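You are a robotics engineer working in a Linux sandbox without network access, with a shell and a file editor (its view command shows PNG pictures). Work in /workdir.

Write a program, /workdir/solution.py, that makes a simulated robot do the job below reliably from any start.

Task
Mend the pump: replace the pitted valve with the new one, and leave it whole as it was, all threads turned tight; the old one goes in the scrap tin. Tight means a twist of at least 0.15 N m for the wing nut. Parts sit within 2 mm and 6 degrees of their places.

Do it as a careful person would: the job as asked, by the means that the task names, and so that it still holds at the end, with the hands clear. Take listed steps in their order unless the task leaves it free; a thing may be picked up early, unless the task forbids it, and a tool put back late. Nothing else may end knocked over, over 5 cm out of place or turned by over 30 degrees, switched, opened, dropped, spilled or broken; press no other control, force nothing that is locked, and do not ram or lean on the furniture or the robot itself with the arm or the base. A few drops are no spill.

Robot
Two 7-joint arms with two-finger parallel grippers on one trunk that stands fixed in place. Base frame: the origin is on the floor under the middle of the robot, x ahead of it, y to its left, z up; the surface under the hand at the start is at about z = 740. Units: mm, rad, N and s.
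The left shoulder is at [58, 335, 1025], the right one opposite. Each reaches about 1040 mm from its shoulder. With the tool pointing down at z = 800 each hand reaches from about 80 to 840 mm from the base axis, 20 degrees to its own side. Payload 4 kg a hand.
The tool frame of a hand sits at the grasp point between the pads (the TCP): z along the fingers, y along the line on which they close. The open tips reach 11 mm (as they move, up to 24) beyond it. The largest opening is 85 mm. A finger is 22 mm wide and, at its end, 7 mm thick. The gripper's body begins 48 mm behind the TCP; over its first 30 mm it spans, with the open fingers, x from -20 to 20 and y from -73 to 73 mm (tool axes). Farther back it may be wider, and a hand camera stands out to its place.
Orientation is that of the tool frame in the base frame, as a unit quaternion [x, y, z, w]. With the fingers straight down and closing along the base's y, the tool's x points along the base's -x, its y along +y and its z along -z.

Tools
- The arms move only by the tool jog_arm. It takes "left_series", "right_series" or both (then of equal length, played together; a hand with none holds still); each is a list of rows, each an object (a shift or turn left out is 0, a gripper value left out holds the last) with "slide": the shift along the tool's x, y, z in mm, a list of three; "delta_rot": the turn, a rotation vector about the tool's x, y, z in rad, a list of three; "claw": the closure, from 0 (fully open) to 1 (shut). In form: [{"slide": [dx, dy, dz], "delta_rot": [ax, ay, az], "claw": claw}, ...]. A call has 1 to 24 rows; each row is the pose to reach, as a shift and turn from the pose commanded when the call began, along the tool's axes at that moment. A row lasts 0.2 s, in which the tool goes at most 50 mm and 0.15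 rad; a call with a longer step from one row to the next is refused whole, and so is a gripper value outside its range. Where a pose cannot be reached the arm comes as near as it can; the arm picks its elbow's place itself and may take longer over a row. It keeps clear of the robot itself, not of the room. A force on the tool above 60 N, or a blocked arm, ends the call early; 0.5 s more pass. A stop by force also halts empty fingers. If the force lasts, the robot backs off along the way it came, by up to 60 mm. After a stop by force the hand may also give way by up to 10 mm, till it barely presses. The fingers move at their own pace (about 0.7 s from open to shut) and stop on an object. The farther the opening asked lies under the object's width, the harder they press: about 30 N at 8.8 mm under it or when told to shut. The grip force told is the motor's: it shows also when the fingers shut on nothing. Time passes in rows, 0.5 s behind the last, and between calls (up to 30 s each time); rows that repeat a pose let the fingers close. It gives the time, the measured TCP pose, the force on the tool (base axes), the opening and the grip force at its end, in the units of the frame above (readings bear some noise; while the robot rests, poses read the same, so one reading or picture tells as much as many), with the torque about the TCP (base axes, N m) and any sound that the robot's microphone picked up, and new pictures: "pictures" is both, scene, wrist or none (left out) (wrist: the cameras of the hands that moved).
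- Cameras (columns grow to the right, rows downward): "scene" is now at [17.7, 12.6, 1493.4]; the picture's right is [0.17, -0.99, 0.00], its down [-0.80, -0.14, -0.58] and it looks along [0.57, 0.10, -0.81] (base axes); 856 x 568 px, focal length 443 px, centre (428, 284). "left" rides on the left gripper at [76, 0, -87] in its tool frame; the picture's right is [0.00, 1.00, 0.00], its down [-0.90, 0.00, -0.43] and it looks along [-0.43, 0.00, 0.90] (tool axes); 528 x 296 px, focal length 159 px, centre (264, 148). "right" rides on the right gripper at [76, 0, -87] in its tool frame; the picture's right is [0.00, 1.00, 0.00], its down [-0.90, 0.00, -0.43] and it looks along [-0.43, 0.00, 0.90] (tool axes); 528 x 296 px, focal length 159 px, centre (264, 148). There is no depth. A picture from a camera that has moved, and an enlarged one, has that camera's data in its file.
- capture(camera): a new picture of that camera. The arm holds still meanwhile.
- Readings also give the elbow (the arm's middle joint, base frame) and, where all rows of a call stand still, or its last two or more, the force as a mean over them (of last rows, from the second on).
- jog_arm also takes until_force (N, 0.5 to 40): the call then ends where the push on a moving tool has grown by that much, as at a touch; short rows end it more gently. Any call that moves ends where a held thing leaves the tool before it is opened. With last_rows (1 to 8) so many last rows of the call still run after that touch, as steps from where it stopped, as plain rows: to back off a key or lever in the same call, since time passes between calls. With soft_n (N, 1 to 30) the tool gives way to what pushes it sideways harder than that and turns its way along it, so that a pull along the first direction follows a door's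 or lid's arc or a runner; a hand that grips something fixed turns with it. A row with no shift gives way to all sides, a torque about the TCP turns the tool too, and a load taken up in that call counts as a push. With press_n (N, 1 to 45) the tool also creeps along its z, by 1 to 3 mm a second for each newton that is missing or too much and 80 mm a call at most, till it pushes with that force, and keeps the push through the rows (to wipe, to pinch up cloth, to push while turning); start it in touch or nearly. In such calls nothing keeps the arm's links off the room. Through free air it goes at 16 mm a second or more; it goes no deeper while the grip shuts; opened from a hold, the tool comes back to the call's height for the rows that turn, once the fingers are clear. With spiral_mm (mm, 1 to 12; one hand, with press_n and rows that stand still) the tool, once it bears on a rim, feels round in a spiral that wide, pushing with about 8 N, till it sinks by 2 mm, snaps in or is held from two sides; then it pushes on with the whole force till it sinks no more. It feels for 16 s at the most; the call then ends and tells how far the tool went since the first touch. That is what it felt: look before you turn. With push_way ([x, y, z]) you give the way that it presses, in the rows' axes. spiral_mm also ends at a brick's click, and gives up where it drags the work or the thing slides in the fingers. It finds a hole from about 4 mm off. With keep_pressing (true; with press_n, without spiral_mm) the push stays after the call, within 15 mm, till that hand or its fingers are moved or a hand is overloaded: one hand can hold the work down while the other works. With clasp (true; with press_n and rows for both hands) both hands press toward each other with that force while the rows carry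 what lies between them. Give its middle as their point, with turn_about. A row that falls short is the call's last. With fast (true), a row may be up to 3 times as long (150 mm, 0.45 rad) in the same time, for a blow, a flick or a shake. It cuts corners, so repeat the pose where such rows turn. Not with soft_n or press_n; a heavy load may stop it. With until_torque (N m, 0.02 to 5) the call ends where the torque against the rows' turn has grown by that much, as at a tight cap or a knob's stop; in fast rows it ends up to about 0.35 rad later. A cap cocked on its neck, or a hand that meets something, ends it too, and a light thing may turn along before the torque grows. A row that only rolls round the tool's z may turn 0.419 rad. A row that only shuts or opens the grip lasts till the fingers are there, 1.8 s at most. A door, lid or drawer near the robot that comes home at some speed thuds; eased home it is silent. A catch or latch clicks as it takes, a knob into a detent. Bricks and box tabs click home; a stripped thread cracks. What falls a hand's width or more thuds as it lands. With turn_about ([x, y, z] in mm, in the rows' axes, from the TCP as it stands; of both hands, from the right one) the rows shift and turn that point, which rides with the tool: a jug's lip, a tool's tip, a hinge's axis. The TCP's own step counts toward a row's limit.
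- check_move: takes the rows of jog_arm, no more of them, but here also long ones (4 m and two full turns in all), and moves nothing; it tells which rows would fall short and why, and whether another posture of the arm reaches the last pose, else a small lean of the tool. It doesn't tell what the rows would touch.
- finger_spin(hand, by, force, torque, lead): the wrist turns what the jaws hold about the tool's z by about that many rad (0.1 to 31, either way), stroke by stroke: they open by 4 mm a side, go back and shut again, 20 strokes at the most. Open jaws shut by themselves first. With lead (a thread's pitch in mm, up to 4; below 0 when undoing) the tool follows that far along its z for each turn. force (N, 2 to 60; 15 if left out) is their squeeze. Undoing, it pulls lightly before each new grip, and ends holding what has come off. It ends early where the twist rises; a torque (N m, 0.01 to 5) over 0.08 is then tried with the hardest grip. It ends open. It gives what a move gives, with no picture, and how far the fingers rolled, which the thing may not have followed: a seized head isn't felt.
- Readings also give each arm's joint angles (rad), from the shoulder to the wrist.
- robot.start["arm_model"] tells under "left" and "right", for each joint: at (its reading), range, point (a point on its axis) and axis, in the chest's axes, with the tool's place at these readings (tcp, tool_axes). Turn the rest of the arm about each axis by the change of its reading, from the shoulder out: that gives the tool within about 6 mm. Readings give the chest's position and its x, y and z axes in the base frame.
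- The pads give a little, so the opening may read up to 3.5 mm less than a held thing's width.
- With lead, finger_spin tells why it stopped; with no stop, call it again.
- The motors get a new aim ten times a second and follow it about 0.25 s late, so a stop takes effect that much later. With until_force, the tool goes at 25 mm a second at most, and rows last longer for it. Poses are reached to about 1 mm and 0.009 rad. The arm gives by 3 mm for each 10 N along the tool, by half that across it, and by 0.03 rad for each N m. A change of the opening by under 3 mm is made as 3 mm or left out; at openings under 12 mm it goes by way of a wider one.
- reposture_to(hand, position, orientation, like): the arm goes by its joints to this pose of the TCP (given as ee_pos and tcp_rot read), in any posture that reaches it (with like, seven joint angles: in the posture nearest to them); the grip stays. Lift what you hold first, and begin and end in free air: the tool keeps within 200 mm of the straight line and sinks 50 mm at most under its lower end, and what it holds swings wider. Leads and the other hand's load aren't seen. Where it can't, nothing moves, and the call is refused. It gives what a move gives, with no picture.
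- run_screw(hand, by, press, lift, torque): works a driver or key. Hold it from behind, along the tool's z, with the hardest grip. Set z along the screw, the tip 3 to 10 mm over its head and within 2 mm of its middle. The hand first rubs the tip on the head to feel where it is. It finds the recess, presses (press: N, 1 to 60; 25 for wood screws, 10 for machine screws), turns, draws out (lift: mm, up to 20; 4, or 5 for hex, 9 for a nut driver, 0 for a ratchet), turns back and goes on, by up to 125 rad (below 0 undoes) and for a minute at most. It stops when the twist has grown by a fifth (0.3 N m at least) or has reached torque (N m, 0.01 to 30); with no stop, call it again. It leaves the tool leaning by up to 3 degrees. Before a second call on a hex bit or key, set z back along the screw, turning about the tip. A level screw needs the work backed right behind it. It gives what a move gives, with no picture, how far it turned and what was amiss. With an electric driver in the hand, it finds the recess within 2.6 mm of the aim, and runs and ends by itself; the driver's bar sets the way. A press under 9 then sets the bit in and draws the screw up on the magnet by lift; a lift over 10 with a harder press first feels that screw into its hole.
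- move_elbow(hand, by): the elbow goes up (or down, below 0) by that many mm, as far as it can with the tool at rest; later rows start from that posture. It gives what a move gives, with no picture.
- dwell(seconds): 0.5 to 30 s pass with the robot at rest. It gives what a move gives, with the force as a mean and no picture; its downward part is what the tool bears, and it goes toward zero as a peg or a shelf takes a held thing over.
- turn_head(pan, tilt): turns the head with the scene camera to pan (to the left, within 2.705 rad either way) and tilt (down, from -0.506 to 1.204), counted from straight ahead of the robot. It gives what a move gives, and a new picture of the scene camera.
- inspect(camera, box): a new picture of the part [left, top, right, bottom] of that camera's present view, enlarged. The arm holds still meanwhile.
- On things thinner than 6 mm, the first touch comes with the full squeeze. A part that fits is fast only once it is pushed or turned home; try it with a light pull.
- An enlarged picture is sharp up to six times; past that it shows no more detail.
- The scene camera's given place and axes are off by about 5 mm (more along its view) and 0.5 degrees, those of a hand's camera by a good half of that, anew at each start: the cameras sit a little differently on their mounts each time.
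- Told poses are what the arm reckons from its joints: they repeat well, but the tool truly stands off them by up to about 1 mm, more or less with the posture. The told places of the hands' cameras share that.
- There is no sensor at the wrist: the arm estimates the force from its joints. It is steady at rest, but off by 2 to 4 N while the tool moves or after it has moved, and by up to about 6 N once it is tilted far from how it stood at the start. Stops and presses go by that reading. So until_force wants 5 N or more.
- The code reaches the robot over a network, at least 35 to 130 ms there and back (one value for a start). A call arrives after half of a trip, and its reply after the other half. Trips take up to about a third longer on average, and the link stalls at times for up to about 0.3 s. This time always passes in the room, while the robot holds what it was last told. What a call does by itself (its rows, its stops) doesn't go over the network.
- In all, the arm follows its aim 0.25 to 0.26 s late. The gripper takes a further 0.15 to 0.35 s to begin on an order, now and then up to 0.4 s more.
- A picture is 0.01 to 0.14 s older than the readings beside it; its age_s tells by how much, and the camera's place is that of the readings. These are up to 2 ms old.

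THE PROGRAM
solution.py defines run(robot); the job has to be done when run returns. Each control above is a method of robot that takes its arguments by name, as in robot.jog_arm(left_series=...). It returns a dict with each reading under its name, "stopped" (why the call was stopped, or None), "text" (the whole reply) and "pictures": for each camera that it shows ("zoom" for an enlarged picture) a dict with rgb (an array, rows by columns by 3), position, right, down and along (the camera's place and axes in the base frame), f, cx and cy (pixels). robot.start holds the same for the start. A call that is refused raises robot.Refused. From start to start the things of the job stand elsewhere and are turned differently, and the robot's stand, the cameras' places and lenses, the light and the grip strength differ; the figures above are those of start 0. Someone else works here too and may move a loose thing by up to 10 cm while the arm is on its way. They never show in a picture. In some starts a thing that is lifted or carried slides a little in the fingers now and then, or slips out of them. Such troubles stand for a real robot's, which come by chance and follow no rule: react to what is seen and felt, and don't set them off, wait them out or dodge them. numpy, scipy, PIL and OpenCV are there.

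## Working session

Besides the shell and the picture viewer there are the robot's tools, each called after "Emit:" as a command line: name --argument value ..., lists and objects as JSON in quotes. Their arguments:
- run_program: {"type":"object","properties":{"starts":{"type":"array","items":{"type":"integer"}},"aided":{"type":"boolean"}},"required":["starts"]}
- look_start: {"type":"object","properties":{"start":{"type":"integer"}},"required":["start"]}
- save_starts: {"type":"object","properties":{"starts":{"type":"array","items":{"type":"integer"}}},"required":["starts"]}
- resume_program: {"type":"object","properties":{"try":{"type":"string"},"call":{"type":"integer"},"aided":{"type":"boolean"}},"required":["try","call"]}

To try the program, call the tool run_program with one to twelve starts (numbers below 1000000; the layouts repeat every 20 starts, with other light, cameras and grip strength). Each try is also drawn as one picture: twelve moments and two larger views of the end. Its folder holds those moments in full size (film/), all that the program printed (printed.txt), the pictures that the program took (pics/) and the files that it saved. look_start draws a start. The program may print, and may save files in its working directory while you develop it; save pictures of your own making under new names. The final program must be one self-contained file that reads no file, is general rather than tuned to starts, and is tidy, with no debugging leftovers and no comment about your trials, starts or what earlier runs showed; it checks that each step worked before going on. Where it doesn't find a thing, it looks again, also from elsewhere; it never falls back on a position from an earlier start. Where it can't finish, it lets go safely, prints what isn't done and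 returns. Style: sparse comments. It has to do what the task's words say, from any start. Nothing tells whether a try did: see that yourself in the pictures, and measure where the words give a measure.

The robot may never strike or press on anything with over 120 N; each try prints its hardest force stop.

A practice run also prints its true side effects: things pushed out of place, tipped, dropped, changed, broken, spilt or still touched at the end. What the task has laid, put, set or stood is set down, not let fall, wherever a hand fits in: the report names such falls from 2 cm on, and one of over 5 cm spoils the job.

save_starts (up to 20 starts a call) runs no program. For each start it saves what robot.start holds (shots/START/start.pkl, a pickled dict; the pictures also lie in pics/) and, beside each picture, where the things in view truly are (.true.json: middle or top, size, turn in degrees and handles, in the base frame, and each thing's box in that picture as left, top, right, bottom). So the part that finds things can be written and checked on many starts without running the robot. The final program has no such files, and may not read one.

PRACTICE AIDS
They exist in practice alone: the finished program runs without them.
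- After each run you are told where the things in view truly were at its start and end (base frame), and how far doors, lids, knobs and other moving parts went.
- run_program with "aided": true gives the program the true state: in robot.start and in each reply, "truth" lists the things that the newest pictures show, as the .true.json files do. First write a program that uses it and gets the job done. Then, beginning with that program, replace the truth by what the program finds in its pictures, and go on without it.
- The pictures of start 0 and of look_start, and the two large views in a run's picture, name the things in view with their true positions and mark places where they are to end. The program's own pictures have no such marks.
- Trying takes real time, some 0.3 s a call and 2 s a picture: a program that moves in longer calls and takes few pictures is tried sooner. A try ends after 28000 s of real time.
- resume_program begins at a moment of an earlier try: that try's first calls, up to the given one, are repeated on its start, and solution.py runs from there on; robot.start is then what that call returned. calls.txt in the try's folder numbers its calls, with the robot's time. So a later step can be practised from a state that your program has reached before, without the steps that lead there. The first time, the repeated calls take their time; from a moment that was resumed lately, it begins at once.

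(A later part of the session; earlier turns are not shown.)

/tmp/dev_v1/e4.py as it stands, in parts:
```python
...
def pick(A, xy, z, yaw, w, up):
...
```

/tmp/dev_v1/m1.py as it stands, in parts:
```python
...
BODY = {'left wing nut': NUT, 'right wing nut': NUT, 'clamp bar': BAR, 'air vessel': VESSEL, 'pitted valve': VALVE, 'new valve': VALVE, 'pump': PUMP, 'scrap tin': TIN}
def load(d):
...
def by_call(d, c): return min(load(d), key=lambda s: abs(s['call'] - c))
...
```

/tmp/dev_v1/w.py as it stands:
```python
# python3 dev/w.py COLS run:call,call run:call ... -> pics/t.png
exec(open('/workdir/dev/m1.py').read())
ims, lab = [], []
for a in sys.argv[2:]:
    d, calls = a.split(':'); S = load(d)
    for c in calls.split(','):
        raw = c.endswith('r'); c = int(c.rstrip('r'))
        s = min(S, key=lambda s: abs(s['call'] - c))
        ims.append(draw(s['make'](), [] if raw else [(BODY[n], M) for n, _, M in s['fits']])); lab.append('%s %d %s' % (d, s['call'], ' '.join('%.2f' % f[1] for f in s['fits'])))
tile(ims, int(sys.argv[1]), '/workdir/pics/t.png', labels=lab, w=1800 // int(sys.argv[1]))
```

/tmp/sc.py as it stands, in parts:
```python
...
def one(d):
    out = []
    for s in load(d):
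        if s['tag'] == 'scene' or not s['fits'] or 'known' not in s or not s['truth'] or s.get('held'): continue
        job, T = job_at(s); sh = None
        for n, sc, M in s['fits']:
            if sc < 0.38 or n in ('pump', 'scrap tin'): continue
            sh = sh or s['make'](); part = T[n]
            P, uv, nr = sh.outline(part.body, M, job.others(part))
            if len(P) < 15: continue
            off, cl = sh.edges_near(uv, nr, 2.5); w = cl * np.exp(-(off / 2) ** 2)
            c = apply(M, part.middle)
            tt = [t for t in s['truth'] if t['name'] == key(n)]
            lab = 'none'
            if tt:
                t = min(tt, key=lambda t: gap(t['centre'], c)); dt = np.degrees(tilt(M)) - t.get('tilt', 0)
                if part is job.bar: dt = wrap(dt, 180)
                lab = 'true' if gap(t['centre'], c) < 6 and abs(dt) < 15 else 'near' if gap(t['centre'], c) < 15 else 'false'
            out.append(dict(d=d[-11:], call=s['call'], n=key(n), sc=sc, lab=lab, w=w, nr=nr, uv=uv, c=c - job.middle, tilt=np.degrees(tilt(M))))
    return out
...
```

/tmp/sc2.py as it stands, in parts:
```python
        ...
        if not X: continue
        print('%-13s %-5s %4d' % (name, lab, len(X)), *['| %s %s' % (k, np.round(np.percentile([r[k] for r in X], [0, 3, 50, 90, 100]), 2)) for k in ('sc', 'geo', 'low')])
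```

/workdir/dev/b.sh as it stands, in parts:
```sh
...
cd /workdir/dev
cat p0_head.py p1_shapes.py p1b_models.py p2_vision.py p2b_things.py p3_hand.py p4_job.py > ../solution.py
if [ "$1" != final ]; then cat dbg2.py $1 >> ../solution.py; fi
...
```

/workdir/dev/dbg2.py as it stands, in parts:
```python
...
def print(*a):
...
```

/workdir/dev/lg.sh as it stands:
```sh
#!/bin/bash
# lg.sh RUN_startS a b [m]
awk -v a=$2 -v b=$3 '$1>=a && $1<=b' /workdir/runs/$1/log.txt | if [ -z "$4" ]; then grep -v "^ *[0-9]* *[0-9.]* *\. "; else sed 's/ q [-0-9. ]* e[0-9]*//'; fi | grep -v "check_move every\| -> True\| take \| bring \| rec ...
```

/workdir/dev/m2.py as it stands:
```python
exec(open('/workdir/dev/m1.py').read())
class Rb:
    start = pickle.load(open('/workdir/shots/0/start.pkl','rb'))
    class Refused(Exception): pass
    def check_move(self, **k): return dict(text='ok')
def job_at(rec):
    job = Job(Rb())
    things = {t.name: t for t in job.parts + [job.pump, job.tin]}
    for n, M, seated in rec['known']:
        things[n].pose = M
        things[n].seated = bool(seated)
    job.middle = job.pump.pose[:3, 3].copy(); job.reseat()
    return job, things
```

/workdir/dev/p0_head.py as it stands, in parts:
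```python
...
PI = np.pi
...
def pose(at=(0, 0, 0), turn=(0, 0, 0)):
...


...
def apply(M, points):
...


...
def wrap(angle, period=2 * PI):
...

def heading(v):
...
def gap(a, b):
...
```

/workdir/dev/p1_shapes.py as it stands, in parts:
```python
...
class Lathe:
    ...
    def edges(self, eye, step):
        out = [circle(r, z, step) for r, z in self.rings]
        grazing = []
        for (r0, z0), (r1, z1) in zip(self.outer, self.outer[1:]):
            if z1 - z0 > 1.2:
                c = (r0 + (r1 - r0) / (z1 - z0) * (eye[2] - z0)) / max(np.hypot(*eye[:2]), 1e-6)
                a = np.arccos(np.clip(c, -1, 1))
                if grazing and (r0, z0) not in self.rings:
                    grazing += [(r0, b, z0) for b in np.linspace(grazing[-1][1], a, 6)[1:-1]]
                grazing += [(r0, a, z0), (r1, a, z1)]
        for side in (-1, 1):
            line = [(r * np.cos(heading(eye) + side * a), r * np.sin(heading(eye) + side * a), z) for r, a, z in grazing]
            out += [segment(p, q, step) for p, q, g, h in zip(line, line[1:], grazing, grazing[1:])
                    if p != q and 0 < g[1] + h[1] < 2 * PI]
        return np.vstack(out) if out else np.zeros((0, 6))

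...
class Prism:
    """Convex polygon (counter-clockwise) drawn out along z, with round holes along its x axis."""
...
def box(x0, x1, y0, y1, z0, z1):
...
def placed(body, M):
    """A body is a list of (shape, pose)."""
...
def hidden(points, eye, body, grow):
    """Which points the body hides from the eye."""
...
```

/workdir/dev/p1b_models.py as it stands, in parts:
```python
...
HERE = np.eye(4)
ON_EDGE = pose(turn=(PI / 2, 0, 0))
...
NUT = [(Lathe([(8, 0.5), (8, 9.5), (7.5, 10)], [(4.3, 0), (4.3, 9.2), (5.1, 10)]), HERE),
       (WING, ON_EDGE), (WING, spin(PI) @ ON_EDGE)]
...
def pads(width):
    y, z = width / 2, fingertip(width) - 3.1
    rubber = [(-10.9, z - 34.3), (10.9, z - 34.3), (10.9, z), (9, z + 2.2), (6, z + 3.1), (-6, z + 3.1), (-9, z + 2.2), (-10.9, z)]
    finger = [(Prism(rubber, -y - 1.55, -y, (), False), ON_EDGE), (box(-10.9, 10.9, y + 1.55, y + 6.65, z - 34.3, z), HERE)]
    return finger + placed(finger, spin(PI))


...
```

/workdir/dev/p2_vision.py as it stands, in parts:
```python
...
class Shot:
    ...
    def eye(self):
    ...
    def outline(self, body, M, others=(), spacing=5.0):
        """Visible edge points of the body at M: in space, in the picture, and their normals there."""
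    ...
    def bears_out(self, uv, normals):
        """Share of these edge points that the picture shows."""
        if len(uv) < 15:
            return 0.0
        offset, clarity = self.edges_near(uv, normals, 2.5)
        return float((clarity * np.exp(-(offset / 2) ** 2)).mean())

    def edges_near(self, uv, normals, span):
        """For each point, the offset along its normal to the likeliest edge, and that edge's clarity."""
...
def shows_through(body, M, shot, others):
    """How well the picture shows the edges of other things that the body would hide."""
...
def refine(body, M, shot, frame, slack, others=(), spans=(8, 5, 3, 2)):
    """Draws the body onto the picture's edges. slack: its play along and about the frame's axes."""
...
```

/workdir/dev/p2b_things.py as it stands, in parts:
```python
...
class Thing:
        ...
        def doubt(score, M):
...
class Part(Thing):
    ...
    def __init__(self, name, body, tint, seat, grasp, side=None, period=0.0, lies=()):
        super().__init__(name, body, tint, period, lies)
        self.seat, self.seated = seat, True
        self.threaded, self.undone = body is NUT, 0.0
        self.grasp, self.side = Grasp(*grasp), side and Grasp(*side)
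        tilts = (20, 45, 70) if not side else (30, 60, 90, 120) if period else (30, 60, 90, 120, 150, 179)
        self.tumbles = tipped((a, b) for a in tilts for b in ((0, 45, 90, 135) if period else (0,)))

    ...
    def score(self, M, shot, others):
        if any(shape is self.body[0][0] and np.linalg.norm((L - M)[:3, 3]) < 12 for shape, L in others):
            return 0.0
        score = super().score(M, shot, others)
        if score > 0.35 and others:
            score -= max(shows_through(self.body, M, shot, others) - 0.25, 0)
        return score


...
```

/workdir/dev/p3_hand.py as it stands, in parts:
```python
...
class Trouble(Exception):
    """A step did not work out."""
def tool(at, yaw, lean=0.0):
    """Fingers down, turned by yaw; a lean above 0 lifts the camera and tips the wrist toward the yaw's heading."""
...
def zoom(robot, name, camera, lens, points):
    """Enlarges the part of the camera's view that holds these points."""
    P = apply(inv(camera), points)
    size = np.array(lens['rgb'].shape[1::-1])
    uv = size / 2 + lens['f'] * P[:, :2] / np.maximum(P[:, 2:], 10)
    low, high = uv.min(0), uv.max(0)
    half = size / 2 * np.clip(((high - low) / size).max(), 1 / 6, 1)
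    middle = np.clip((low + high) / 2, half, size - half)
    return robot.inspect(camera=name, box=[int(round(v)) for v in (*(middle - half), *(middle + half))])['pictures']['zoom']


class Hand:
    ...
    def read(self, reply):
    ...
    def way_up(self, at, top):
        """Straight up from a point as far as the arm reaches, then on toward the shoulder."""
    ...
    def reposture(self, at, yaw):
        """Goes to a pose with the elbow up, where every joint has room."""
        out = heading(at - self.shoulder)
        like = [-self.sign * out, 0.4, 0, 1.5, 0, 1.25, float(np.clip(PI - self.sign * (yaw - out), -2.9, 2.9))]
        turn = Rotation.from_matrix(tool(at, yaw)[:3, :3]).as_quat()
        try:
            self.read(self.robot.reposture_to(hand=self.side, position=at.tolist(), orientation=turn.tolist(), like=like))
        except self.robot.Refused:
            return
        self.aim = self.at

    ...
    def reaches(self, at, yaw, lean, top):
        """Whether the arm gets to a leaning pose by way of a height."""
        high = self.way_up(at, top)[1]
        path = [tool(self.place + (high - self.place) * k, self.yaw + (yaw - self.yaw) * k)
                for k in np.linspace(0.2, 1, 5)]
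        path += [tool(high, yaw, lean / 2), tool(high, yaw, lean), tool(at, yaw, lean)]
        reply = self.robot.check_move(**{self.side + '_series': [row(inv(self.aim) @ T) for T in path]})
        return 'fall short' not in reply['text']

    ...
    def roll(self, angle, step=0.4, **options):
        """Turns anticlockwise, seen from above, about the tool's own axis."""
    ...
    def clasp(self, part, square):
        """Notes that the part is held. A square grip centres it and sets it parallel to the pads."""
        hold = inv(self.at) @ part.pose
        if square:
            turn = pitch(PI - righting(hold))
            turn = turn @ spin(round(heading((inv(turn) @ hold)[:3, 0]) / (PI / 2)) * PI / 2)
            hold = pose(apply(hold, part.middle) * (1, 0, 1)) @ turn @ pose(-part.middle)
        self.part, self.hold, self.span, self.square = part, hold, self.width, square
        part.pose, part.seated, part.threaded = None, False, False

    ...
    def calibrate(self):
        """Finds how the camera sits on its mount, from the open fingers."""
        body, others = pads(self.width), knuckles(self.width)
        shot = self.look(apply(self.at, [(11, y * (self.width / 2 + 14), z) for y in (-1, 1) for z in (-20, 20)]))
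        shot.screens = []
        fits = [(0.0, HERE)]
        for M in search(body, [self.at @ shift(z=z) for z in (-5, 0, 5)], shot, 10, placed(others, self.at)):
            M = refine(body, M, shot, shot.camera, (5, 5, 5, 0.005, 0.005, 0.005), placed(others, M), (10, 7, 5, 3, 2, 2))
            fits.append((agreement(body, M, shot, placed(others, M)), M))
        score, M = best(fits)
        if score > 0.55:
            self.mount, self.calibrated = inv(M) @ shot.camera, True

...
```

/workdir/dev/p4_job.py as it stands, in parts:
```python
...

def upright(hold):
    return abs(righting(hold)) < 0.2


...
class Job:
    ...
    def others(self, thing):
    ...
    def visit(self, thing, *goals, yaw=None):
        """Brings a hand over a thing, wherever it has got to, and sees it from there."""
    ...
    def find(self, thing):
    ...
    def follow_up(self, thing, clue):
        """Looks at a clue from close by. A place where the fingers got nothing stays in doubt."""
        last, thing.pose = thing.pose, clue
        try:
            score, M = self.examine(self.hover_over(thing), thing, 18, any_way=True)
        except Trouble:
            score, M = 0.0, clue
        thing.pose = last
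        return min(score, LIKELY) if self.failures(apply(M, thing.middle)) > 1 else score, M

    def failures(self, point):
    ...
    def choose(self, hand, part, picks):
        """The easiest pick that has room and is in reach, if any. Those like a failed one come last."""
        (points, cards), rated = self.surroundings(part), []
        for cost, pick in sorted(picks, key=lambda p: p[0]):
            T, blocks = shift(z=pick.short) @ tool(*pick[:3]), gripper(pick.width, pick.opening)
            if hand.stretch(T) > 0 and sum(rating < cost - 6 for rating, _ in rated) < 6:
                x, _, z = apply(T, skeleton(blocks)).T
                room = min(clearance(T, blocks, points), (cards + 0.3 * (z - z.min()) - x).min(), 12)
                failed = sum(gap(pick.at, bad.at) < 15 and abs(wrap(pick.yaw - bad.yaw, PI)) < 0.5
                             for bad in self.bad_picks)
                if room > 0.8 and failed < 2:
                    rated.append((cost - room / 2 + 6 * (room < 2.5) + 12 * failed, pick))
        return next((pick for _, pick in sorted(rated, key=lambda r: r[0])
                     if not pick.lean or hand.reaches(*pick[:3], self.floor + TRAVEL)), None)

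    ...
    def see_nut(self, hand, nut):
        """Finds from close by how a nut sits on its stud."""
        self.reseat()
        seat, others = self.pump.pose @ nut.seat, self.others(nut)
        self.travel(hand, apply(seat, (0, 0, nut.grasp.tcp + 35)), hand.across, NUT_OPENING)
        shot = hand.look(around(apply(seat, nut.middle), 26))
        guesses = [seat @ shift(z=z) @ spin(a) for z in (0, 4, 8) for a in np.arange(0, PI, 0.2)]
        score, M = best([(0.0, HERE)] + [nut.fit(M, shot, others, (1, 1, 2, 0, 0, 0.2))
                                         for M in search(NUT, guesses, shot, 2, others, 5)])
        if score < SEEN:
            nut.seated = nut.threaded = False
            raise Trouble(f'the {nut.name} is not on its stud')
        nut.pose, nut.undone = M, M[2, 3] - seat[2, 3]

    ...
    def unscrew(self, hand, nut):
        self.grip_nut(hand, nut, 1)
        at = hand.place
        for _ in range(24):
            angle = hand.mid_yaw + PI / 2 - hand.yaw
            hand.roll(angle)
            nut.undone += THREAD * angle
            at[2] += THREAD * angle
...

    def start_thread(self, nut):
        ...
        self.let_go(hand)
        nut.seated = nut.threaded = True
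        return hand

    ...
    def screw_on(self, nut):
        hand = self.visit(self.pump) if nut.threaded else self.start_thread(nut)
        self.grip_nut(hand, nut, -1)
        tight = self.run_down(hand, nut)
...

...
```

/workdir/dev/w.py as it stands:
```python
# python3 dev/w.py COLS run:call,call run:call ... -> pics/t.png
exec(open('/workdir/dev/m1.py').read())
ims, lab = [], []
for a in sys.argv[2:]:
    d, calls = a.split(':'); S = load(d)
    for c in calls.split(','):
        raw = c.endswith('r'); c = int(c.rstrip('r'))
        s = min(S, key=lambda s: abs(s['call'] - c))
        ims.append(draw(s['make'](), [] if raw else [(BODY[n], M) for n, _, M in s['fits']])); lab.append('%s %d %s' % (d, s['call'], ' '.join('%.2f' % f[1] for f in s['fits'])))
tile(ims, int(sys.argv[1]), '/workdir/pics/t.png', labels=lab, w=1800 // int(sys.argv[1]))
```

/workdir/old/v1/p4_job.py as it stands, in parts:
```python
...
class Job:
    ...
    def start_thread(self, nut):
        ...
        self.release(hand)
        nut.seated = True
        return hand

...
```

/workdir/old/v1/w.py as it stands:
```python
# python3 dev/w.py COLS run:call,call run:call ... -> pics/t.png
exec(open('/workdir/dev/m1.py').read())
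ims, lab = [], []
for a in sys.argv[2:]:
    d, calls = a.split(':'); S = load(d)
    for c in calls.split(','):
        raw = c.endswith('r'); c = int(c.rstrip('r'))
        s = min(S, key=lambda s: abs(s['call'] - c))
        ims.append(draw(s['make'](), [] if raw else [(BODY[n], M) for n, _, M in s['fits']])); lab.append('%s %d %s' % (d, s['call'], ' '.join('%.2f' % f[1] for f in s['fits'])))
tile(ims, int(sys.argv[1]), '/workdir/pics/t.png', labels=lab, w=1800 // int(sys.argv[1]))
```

```bash
cd /workdir; cat >> /tmp/sc2.py <<'E'
for r in R:
    if r['lab'] == 'false' and r['geo'] > 0.47: print(r['d'], r['call'], r['n'], '%.2f %.2f' % (r['sc'], r['geo']), r['c'].round(), round(r['tilt']))
E
python3 /tmp/sc2.py | tail -n +14 | awk '{k=$1" "$3" "$4; if (c[k]++<3) print}'
```

```text
028_start63 325 wing nut 0.74 0.71 [ 67. 103.  10.] 0
029_start81 241 new valve 0.61 0.55 [ 258. -283.   13.] 106
029_start81 254 new valve 0.62 0.60 [ 190. -316.   14.] 66
029_start81 261 new valve 0.53 0.53 [-49. 337.  20.] 0
029_start90 305 air vessel 0.59 0.57 [ 12. -43.  62.] 153
029_start90 309 air vessel 0.48 0.48 [ 14. -45.  65.] 150
029_start90 319 air vessel 0.52 0.52 [ 13. -44.  67.] 148
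029_start91 177 wing nut 0.54 0.50 [ 110. -303.    7.] 124
029_start91 177 wing nut 0.52 0.50 [ 199. -317.    7.] 89
029_start91 180 wing nut 0.62 0.59 [-67. 364.   9.] 88
30_start100 145 wing nut 0.49 0.47 [-22.  -4.  30.] 94
030_start81 297 new valve 0.66 0.61 [-44. 187.  18.] 0
030_start81 299 new valve 0.62 0.58 [-44. 189.  18.] 0
030_start81 299 new valve 0.49 0.47 [-43. 187.  19.] 0
030_start84 507 wing nut 0.70 0.67 [-125.   34.   10.] 0
030_start86 381 clamp bar 0.51 0.49 [  43. -175.  -11.] 0
030_start90 196 wing nut 0.54 0.47 [-67. 351.   9.] 125
030_start90 203 wing nut 0.82 0.81 [-34.  43.  12.] 0
030_start90 203 wing nut 0.53 0.50 [ 110. -302.    7.] 124
```

```bash
cd /workdir; dev/lg.sh 030_start81 276 310 | cut -c1-200 | tail -42
```

```text
 280 548.7 * follow scrap tin 0.69 [ 582.3 -173.6 754.6] h1.57 t0.0 err [2.3 1.4 6.3] tyaw -90.0 ttilt None
 282 552.0 * follow pump 0.77 [515.1 0.1 755.4] h0.00 t0.0 err [0.1 0.1 0.4] tyaw -90.0 ttilt 0
 282 552.0 put_in new valve
 282 552.0 find new valve
 282 552.0 changes new valve
 284 556.0 -> ([515.1 0.1 798.4] h0.00 t0.0 [608.3 188.3 756.1] h0.00 t0.0 [485.2 -0.3 756.1] h0.00 t0.0)
 284 556.0 follow_up new valve [515.1 0.1 798.4] h0.00 t0.0
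 286 559.1 * follow new valve 0.19 [516.6 -4.8 800.2] h0.00 t0.0 err [-102.4 -191.8 51.2] tyaw 31.0 ttilt 111
 286 559.1 * match new valve 0.48 [480.4 2.1 794.9] h-0.04 t71.2 err [-121.6 -185.6 33.7] tyaw 31.0 ttilt 111
 286 559.1 -> (0.48 [480.4 2.1 794.9] h-0.04 t71.2)
 286 559.1 follow_up new valve [608.3 188.3 756.1] h0.00 t0.0
 289 572.9 * follow new valve 0.22 [606.4 183.4 755.5] h0.00 t0.0 err [-12.6 -3.6 6.5] tyaw 31.0 ttilt 111
 289 572.9 * match new valve 0.66 [629.3 199.7 773.6] h-2.20 t111.7 err [ 0.4 -0.8 -0.1] tyaw 31.0 ttilt 111
 289 572.9 -> (0.50 [629.3 199.7 773.6] h-2.20 t111.7)
 289 572.9 follow_up new valve [485.2 -0.3 756.1] h0.00 t0.0
 291 579.7 * follow new valve 0.30 [485.1 -0.1 755.8] h0.00 t0.0 err [-133.9 -187.1 6.8] tyaw 31.0 ttilt 111
 291 579.7 * match new valve 0.18 [468.8 20.1 772.4] h-1.38 t35.7 err [-148.2 -177.2 20. ] tyaw 31.0 ttilt 111
 291 579.7 -> (0.30 [485.1 -0.1 755.8] h0.00 t0.0)
 293 585.3 * sightings new valve 0.37 [625. 202.8 775.6] h-2.12 t115.5 err [-2.5 1.9 0.9] tyaw 31.0 ttilt 111
 293 585.3 * sightings new valve 0.39 [360.6 302.4 755.2] h0.00 t0.0 err [-258.4 115.4 6.2] tyaw 31.0 ttilt 111
 293 585.3 * sightings new valve 0.30 [432.9 203.6 764.4] h-0.48 t68.8 err [-171.2 8.9 3.9] tyaw 31.0 ttilt 111
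 293 585.3 * sightings new valve 0.45 [ 613.1 -326.2 761.2] h2.16 t63.7 err [ -14.9 -499.8 2.2] tyaw 31.0 ttilt 111
 293 585.3 follow_up new valve [625. 202.8 775.6] h-2.12 t115.5
 295 592.5 * follow new valve 0.66 [629.4 200. 774.1] h-2.20 t111.8 err [ 0.5 -0.5 0.4] tyaw 31.0 ttilt 111
 295 592.5 -> (0.50 [629.4 200. 774.1] h-2.20 t111.8)
 295 592.5 follow_up new valve [432.9 203.6 764.4] h-0.48 t68.8
 297 595.1 * follow new valve 0.11 [433.2 202.9 764.2] h-0.48 t68.3 err [-170.9 8.2 3.9] tyaw 31.0 ttilt 111
 297 595.1 * match new valve 0.66 [470.7 187.3 755.7] h-0.00 t0.0 err [-148.3 0.3 6.7] tyaw 31.0 ttilt 111
 297 595.1 -> (0.66 [470.7 187.3 755.7] h-0.00 t0.0)
 299 600.3 * follow new valve 0.62 [471.4 188.7 755.8] h-0.00 t0.0 err [-147.6 1.7 6.8] tyaw 31.0 ttilt 111
 299 600.3 * match new valve 0.49 [472. 187.6 756. ] h-0.00 t0.0 err [-147. 0.6 7. ] tyaw 31.0 ttilt 111
 299 600.3 rake left new valve
 299 600.3 PRINT Trouble: the fingers cannot get at the new valve.
 302 608.0 * follow scrap tin 0.71 [ 581.8 -173.8 754.6] h1.57 t0.0 err [1.8 1.2 6.3] tyaw -90.0 ttilt None
 304 612.1 * follow pump 0.77 [515.4 0.7 755.6] h0.00 t0.0 err [0.4 0.8 0.6] tyaw -90.0 ttilt 0
 304 612.1 put_in new valve
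 307 618.2 * follow new valve 0.59 [470.9 188.6 755.7] h-0.00 t0.0 err [-148.1 1.6 6.7] tyaw 31.0 ttilt 111
 307 618.2 * match new valve 0.60 [470.9 188.2 755. ] h0.00 t0.0 err [-148.1 1.2 6. ] tyaw 31.0 ttilt 111
 307 618.2 rake left new valve
 307 618.2 PRINT Trouble: the fingers cannot get at the new valve.
 310 625.3 * follow scrap tin 0.67 [ 581.8 -173.2 754.6] h1.57 t0.0 err [1.8 1.8 6.3] tyaw -90.0 ttilt None
```

```bash
cd /workdir; python3 dev/w.py 2 030_start81:297,299,293r,284r; cat > /tmp/q.py <<'E'
exec(open('/workdir/dev/m2.py').read())
s = by_call('030_start81', 299); job, T = job_at(s)
for n, t in T.items(): print(n, None if t.pose is None else t.pose[:3, 3], t.seated)
print([(t['name'], t.get('centre')) for t in s['truth']])
E
python3 /tmp/q.py
```

```text
left wing nut [ 486.42 -115.84  755.74] False
right wing nut [466.5  116.22 755.89] False
clamp bar [407.01 -24.27 756.12] False
air vessel [478.64 184.31 755.45] False
pitted valve [ 581.89 -172.72  760.01] False
new valve [470.72 187.26 755.73] False
pump [515.06   0.09 755.43] False
scrap tin [ 582.31 -173.6   754.59] False
[('new valve', [619.0, 187.0, 767.0]), ('air vessel', [479.0, 184.0, 782.0]), ('clamp bar', [407.0, -24.0, 760.0]), ('wing nut', [487.0, -116.0, 765.0]), ('wing nut', [467.0, 116.0, 765.0]), ('pump tin', None), ('safety valve', [455.0, 315.0, 769.0]), ('grease cup', [375.0, 315.0, 758.0]), ('wooden tray', [470.0, -420.0, 754.0]), ('feed pump', [545.0, 0.0, 817.0]), ('engine lamp', [453.0, 385.0, 773.0]), ('pump kit board', [510.0, 0.0, 758.0]), ('grease cup', [375.0, 385.0, 758.0]), ('carrying block', [570.0, 395.0, 752.0]), ('whistle', [455.0, 450.0, 777.0]), ('engine lamp', [373.0, 450.0, 773.0])]
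```

View /workdir/pics/t.png

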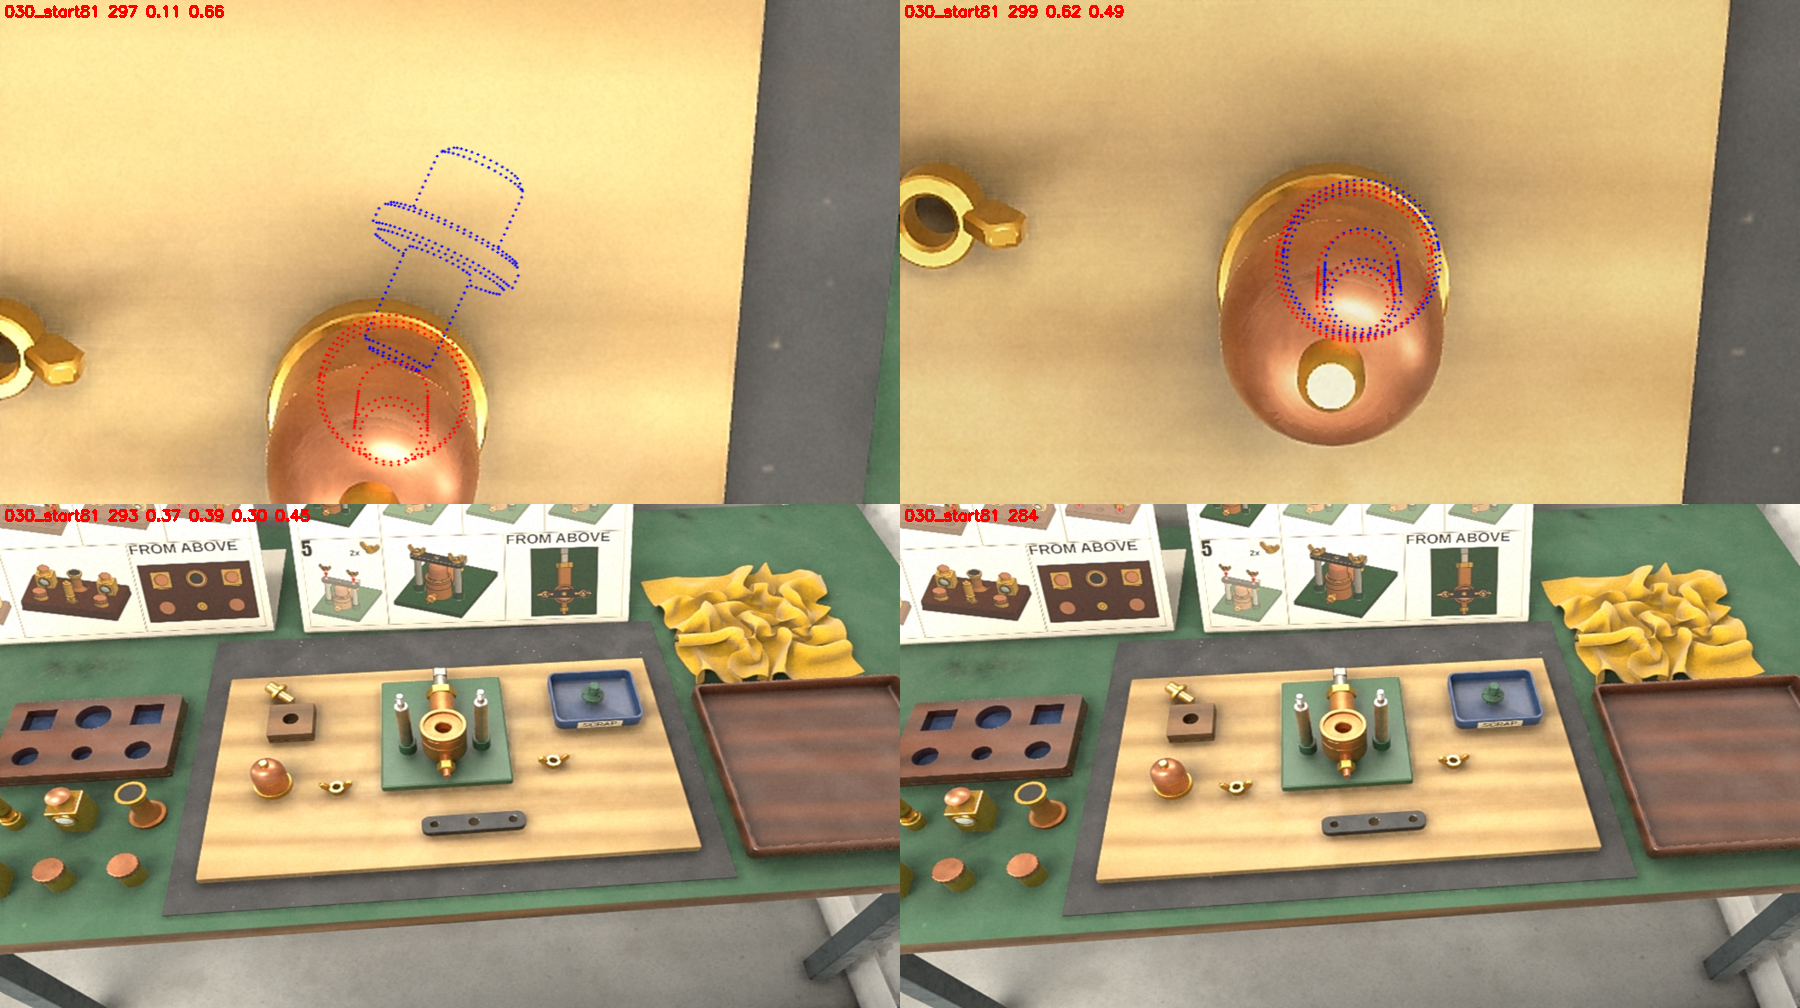

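```bash
cd /workdir; sed -i "s/tilt=np.degrees(tilt(M))))/tilt=np.degrees(tilt(M)), hid=hidden(apply(M, part.points), sh.eye, job.others(part), 0).mean()))/" /tmp/sc.py; python3 /tmp/sc.py; sed -i "s/for k in ('sc', 'geo', 'low')/for k in ('geo', 'hid')/; s/\[0, 3, 50, 90, 100\]/[0, 3, 50, 90, 97, 100]/; s/r\['c'\].round(), round(r\['tilt'\])/r['c'].round(), round(r['tilt']), round(r['hid'], 2)/" /tmp/sc2.py; python3 /tmp/sc2.py | awk '{k=$1" "$3" "$4; if (c[k]++<3) print}'
```

```text
1426
air vessel    true   182 | geo [0.47 0.64 0.73 0.76 0.77 0.78] | hid [0.   0.   0.   0.09 0.09 0.11]
air vessel    false   12 | geo [0.36 0.37 0.52 0.64 0.66 0.67] | hid [0.12 0.12 0.18 0.39 0.51 0.57]
clamp bar     true   192 | geo [0.54 0.8  0.85 0.88 0.88 0.9 ] | hid [0.   0.   0.   0.15 0.18 0.24]
clamp bar     near     2 | geo [0.33 0.34 0.55 0.73 0.76 0.77] | hid [0.   0.   0.05 0.08 0.09 0.09]
clamp bar     false   26 | geo [0.02 0.02 0.24 0.4  0.47 0.49] | hid [0. 0. 0. 0. 0. 0.]
new valve     true   183 | geo [0.67 0.69 0.76 0.82 0.84 0.88] | hid [0.   0.   0.   0.21 0.25 0.34]
new valve     false   52 | geo [0.19 0.2  0.55 0.6  0.61 0.61] | hid [0.   0.   0.82 0.84 0.86 0.87]
pitted valve  true   158 | geo [0.51 0.56 0.63 0.68 0.71 0.79] | hid [0.   0.   0.   0.19 0.2  0.29]
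pitted valve  near     4 | geo [0.4  0.4  0.43 0.45 0.45 0.45] | hid [0.1  0.1  0.1  0.49 0.6  0.65]
pitted valve  none    64 | geo [0.12 0.13 0.17 0.2  0.22 0.28] | hid [0.   0.   0.   0.12 0.19 0.22]
wing nut      true   470 | geo [0.39 0.42 0.67 0.71 0.72 0.78] | hid [0.   0.   0.   0.   0.3  0.53]
wing nut      near    14 | geo [0.3  0.34 0.47 0.61 0.65 0.67] | hid [0.   0.   0.   0.34 0.38 0.38]
wing nut      false   67 | geo [0.21 0.26 0.4  0.54 0.71 0.81] | hid [0.   0.   0.   0.45 0.72 0.76]
028_start63 325 wing nut 0.74 0.71 [ 67. 103.  10.] 0 0.0
029_start81 241 new valve 0.61 0.55 [ 258. -283.   13.] 106 0.0
029_start81 254 new valve 0.62 0.60 [ 190. -316.   14.] 66 0.0
029_start81 261 new valve 0.53 0.53 [-49. 337.  20.] 0 0.0
029_start90 305 air vessel 0.59 0.57 [ 12. -43.  62.] 153 0.13
029_start90 309 air vessel 0.48 0.48 [ 14. -45.  65.] 150 0.16
029_start90 319 air vessel 0.52 0.52 [ 13. -44.  67.] 148 0.17
029_start91 177 wing nut 0.54 0.50 [ 110. -303.    7.] 124 0.0
029_start91 177 wing nut 0.52 0.50 [ 199. -317.    7.] 89 0.0
029_start91 180 wing nut 0.62 0.59 [-67. 364.   9.] 88 0.0
30_start100 145 wing nut 0.49 0.47 [-22.  -4.  30.] 94 0.72
030_start81 297 new valve 0.66 0.61 [-44. 187.  18.] 0 0.84
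030_start81 299 new valve 0.62 0.58 [-44. 189.  18.] 0 0.82
030_start81 299 new valve 0.49 0.47 [-43. 187.  19.] 0 0.87
030_start84 507 wing nut 0.70 0.67 [-125.   34.   10.] 0 0.0
030_start86 381 clamp bar 0.51 0.49 [  43. -175.  -11.] 0 0.0
030_start90 196 wing nut 0.54 0.47 [-67. 351.   9.] 125 0.0
030_start90 203 wing nut 0.82 0.81 [-34.  43.  12.] 0 0.42
030_start90 203 wing nut 0.53 0.50 [ 110. -302.    7.] 124 0.0
```

```bash
cd /workdir; python3 - <<'E'
import re
def sub(f, a, b):
    s = open('dev/' + f).read(); assert s.count(a) == 1, (f, a, s.count(a)); open('dev/' + f, 'w').write(s.replace(a, b))
sub('p2_vision.py', '''        """Share of these edge points that the picture shows."""
        if len(uv) < 15:
            return 0.0
        offset, clarity = self.edges_near(uv, normals, 2.5)
        return float((clarity * np.exp(-(offset / 2) ** 2)).mean())
''', '''        """Share of these edge points that the picture shows. One straight edge alone counts for little."""
        if len(uv) < 15:
            return 0.0
        offset, clarity = self.edges_near(uv, normals, 2.5)
        shown, every = (np.linalg.det(normals.T * w @ normals + 0.01 * w.sum() * np.eye(2))
                        for w in (clarity * np.exp(-(offset / 2) ** 2), np.ones(len(uv))))
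        return float(np.sqrt(max(shown / every, 0)))
''')
sub('p2b_things.py', '''            score -= max(shows_through(self.body, M, shot, others) - 0.25, 0)
''', '''            score -= max(shows_through(self.body, M, shot, others) - 0.25, 0)
            score -= max(hidden(apply(M, self.points), shot.eye, others, 0).mean() - 0.55, 0)
''')
sub('p3_hand.py', '''        high = self.way_up(at, top)[1]
        path = [tool(self.place + (high - self.place) * k, self.yaw + (yaw - self.yaw) * k)
                for k in np.linspace(0.2, 1, 5)]
''', '''        start, high = self.way_up(self.place, top)[1], self.way_up(at, top)[1]
        path = [tool(start, self.yaw, self.lean)]
        path += [tool(start + (high - start) * k, self.yaw + (yaw - self.yaw) * k) for k in np.linspace(0, 1, 6)]
''')
sub('p4_job.py', '''        """Looks at a clue from close by. A place where the fingers got nothing stays in doubt."""
''', '''        """Looks at a clue from close by. Places beside the board, or where the fingers got nothing, are in doubt."""
''')
sub('p4_job.py', '''        thing.pose = last
        return min''', '''        thing.pose = last
        score -= 0.1 * (thing in self.parts and abs(M[1, 3] - self.middle[1]) > 280)
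        return min''')
sub('p4_job.py', '''                failed = sum(gap(pick.at, bad.at) < 15 and abs(wrap(pick.yaw - bad.yaw, PI)) < 0.5
                             for bad in self.bad_picks)
                if room > 0.8 and failed < 2:
                    rated.append((cost - room / 2 + 6 * (room < 2.5) + 12 * failed, pick))
''', '''                failed = sum(likeness(pick, bad) for bad in self.bad_picks)
                if room > 0.8 and failed < 1.5:
                    rated.append((cost - room / 2 + 6 * (room < 2.5) + 24 * failed, pick))
''')
sub('p4_job.py', '''def upright(hold):
''', '''def likeness(a, b):
    """From 1 if two picks put the fingers in the same places, down to 0."""
    apart = np.array([gap(a.at, b.at) / 20, wrap(a.yaw - b.yaw, PI) / 0.6, (a.opening - b.opening) / 12])
    return np.exp(-apart @ apart)


def upright(hold):
''')
sub('p4_job.py', '''            hand.roll(angle)
            nut.undone''', '''            if not hand.roll(angle, **({'until_torque': 0.8} if nut.undone > 2.5 else {})):
                raise Trouble(f'the {nut.name} jams on its stud')
            nut.undone''')
E
cat > /tmp/sc3.py <<'E'
exec(open('/workdir/dev/m2.py').read())
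from multiprocessing import Pool
cv2.setNumThreads(1)
def both(sh, body, M, others=()):
    P, uv, nr = sh.outline(body, M, others)
    if len(P) < 15: return 0, 0
    off, cl = sh.edges_near(uv, nr, 2.5)
    return (cl * np.exp(-(off / 2) ** 2)).mean(), sh.bears_out(uv, nr)
def one(d):
    out = []
    for s in load(d):
        for n, sc, M in s['fits']:
            if s.get('held') and n == s['held'][0]: out.append(('held ' + n.split()[-1], *both(s['make'](), BODY[n], M)))
            elif n in ('pump', 'scrap tin') and 'known' in s and sc > 0.3:
                job, T = job_at(s) if dict((k[0], k[1]) for k in s['known'])['pump'] is not None else (None, None)
                if job: 
                    o, g = both(s['make'](), T[n].body, M, job.others(T[n])); out.append((n + (' scene' if s['tag'] == 'scene' else ''), sc, g / o * sc))
            elif sc == 0 and 'nut' in n and not np.allclose(M, HERE) and 'known' not in s: out.append(('stud nut', *both(s['make'](), NUT, M)))
    return out
ds = sorted(glob.glob('/workdir/runs/028*')) + sorted(glob.glob('/workdir/runs/030*'))
with Pool() as p: R = sum(p.map(one, ds, 1), [])
for n in sorted({r[0] for r in R}):
    X = np.array([r[1:] for r in R if r[0] == n]); print(n, len(X), np.percentile(X, [0, 3, 50], axis=0).T, np.percentile(X[:, 1] - X[:, 0], [0, 3, 50, 100]))
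E
python3 /tmp/sc3.py
```

```text
held bar 46 [[0.74 0.77 0.82]
 [0.72 0.75 0.82]] [-0.02 -0.02 -0.    0.  ]
held nut 128 [[0.63 0.65 0.7 ]
 [0.62 0.64 0.68]] [-0.02 -0.02 -0.02  0.01]
held valve 53 [[0.6  0.64 0.73]
 [0.61 0.65 0.74]] [-0.01 -0.    0.01  0.01]
held vessel 43 [[0.61 0.61 0.67]
 [0.6  0.61 0.67]] [-0. -0. -0.  0.]
pump 362 [[0.6  0.69 0.76]
 [0.6  0.7  0.76]] [-0.01 -0.    0.    0.01]
pump scene 25 [[0.52 0.57 0.7 ]
 [0.52 0.57 0.69]] [-0.01 -0.01 -0.    0.  ]
scrap tin 144 [[0.56 0.62 0.7 ]
 [0.55 0.62 0.69]] [-0.03 -0.02 -0.01  0.  ]
scrap tin scene 30 [[0.64 0.66 0.74]
 [0.63 0.64 0.71]] [-0.12 -0.11 -0.01 -0.  ]
stud nut 129 [[0.6  0.62 0.69]
 [0.59 0.61 0.67]] [-0.03 -0.02 -0.02 -0.01]
```

```bash
cd /workdir; python3 - <<'E'
def sub(f, a, b):
    s = open('dev/' + f).read(); assert s.count(a) == 1, (f, a, s.count(a)); open('dev/' + f, 'w').write(s.replace(a, b))
sub('p2b_things.py', "self.threaded, self.undone = body is NUT, 0.0", "self.crossed, self.undone = False, 0.0")
sub('p3_hand.py', "part.pose, part.seated, part.threaded = None, False, False", "part.pose, part.seated, part.crossed = None, False, False")
sub('p4_job.py', "nut.seated = nut.threaded = False", "nut.seated = False")
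sub('p4_job.py', "nut.seated = nut.threaded = True", "nut.seated = True")
sub('p4_job.py', "            nut.threaded = False\n", "            nut.crossed = True\n")
sub('p4_job.py', """        hand = self.visit(self.pump) if nut.threaded else self.start_thread(nut)
""", """        if nut.pose is None and not self.holder:
            self.find(nut)
        hand = self.visit(self.pump) if nut.seated and not nut.crossed else self.start_thread(nut)
""")
# tidy long lines
sub('p1_shapes.py', """            line = [(r * np.cos(heading(eye) + side * a), r * np.sin(heading(eye) + side * a), z) for r, a, z in grazing]
""", """            line = [(r * np.cos(heading(eye) + side * a), r * np.sin(heading(eye) + side * a), z)
                    for r, a, z in grazing]
""")
sub('p1b_models.py', """    rubber = [(-10.9, z - 34.3), (10.9, z - 34.3), (10.9, z), (9, z + 2.2), (6, z + 3.1), (-6, z + 3.1), (-9, z + 2.2), (-10.9, z)]
    finger = [(Prism(rubber, -y - 1.55, -y, (), False), ON_EDGE), (box(-10.9, 10.9, y + 1.55, y + 6.65, z - 34.3, z), HERE)]
""", """    half = [(10.9, z - 34.3), (10.9, z), (9, z + 2.2), (6, z + 3.1)]
    rubber = Prism(half + [(-x, height) for x, height in half[::-1]], -y - 1.55, -y, (), False)
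    finger = [(rubber, ON_EDGE), (box(-10.9, 10.9, y + 1.55, y + 6.65, z - 34.3, z), HERE)]
""")
sub('p3_hand.py', """    return robot.inspect(camera=name, box=[int(round(v)) for v in (*(middle - half), *(middle + half))])['pictures']['zoom']
""", """    corners = [int(round(v)) for v in (*(middle - half), *(middle + half))]
    return robot.inspect(camera=name, box=corners)['pictures']['zoom']
""")
sub('p3_hand.py', """            self.read(self.robot.reposture_to(hand=self.side, position=at.tolist(), orientation=turn.tolist(), like=like))
        except self.robot.Refused:
            return
""", """            reply = self.robot.reposture_to(hand=self.side, position=at.tolist(), orientation=turn.tolist(), like=like)
        except self.robot.Refused:
            return
        self.read(reply)
""")
sub('p3_hand.py', """            M = refine(body, M, shot, shot.camera, (5, 5, 5, 0.005, 0.005, 0.005), placed(others, M), (10, 7, 5, 3, 2, 2))
""", """            M = refine(body, M, shot, shot.camera, [5] * 3 + [0.005] * 3, placed(others, M), (10, 7, 5, 3, 2, 2))
""")
E
dev/b.sh x6.py; awk 'length > 120 {print FILENAME": "FNR": "length}' dev/p*.py; grep -n threaded dev/p*.py; python3 dev/bench.py build | tail -20
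```

```text
1712 ../solution.py
89
1 026_start60 123 nut    at [   2. -283.    3.] T 85 | 0.49 e[-2. -0. 10.] dt 4
67 029_start91 336 nut    at [  -3. -248.    4.] T152 | 0.51 e[ 2. -4.  8.] dt -124
81 030_start84 395 nut    at [-43. 130.   8.] T 90 | 0.55 e[-5. -0. 11.] dt -1
84 030_start90 174 nut    at [-33.  27.  22.] T180 | 0.48 e[2. 0. 8.] dt -163
ok 85 of 89, sure 71, cpu 9.1 max 21.5
```

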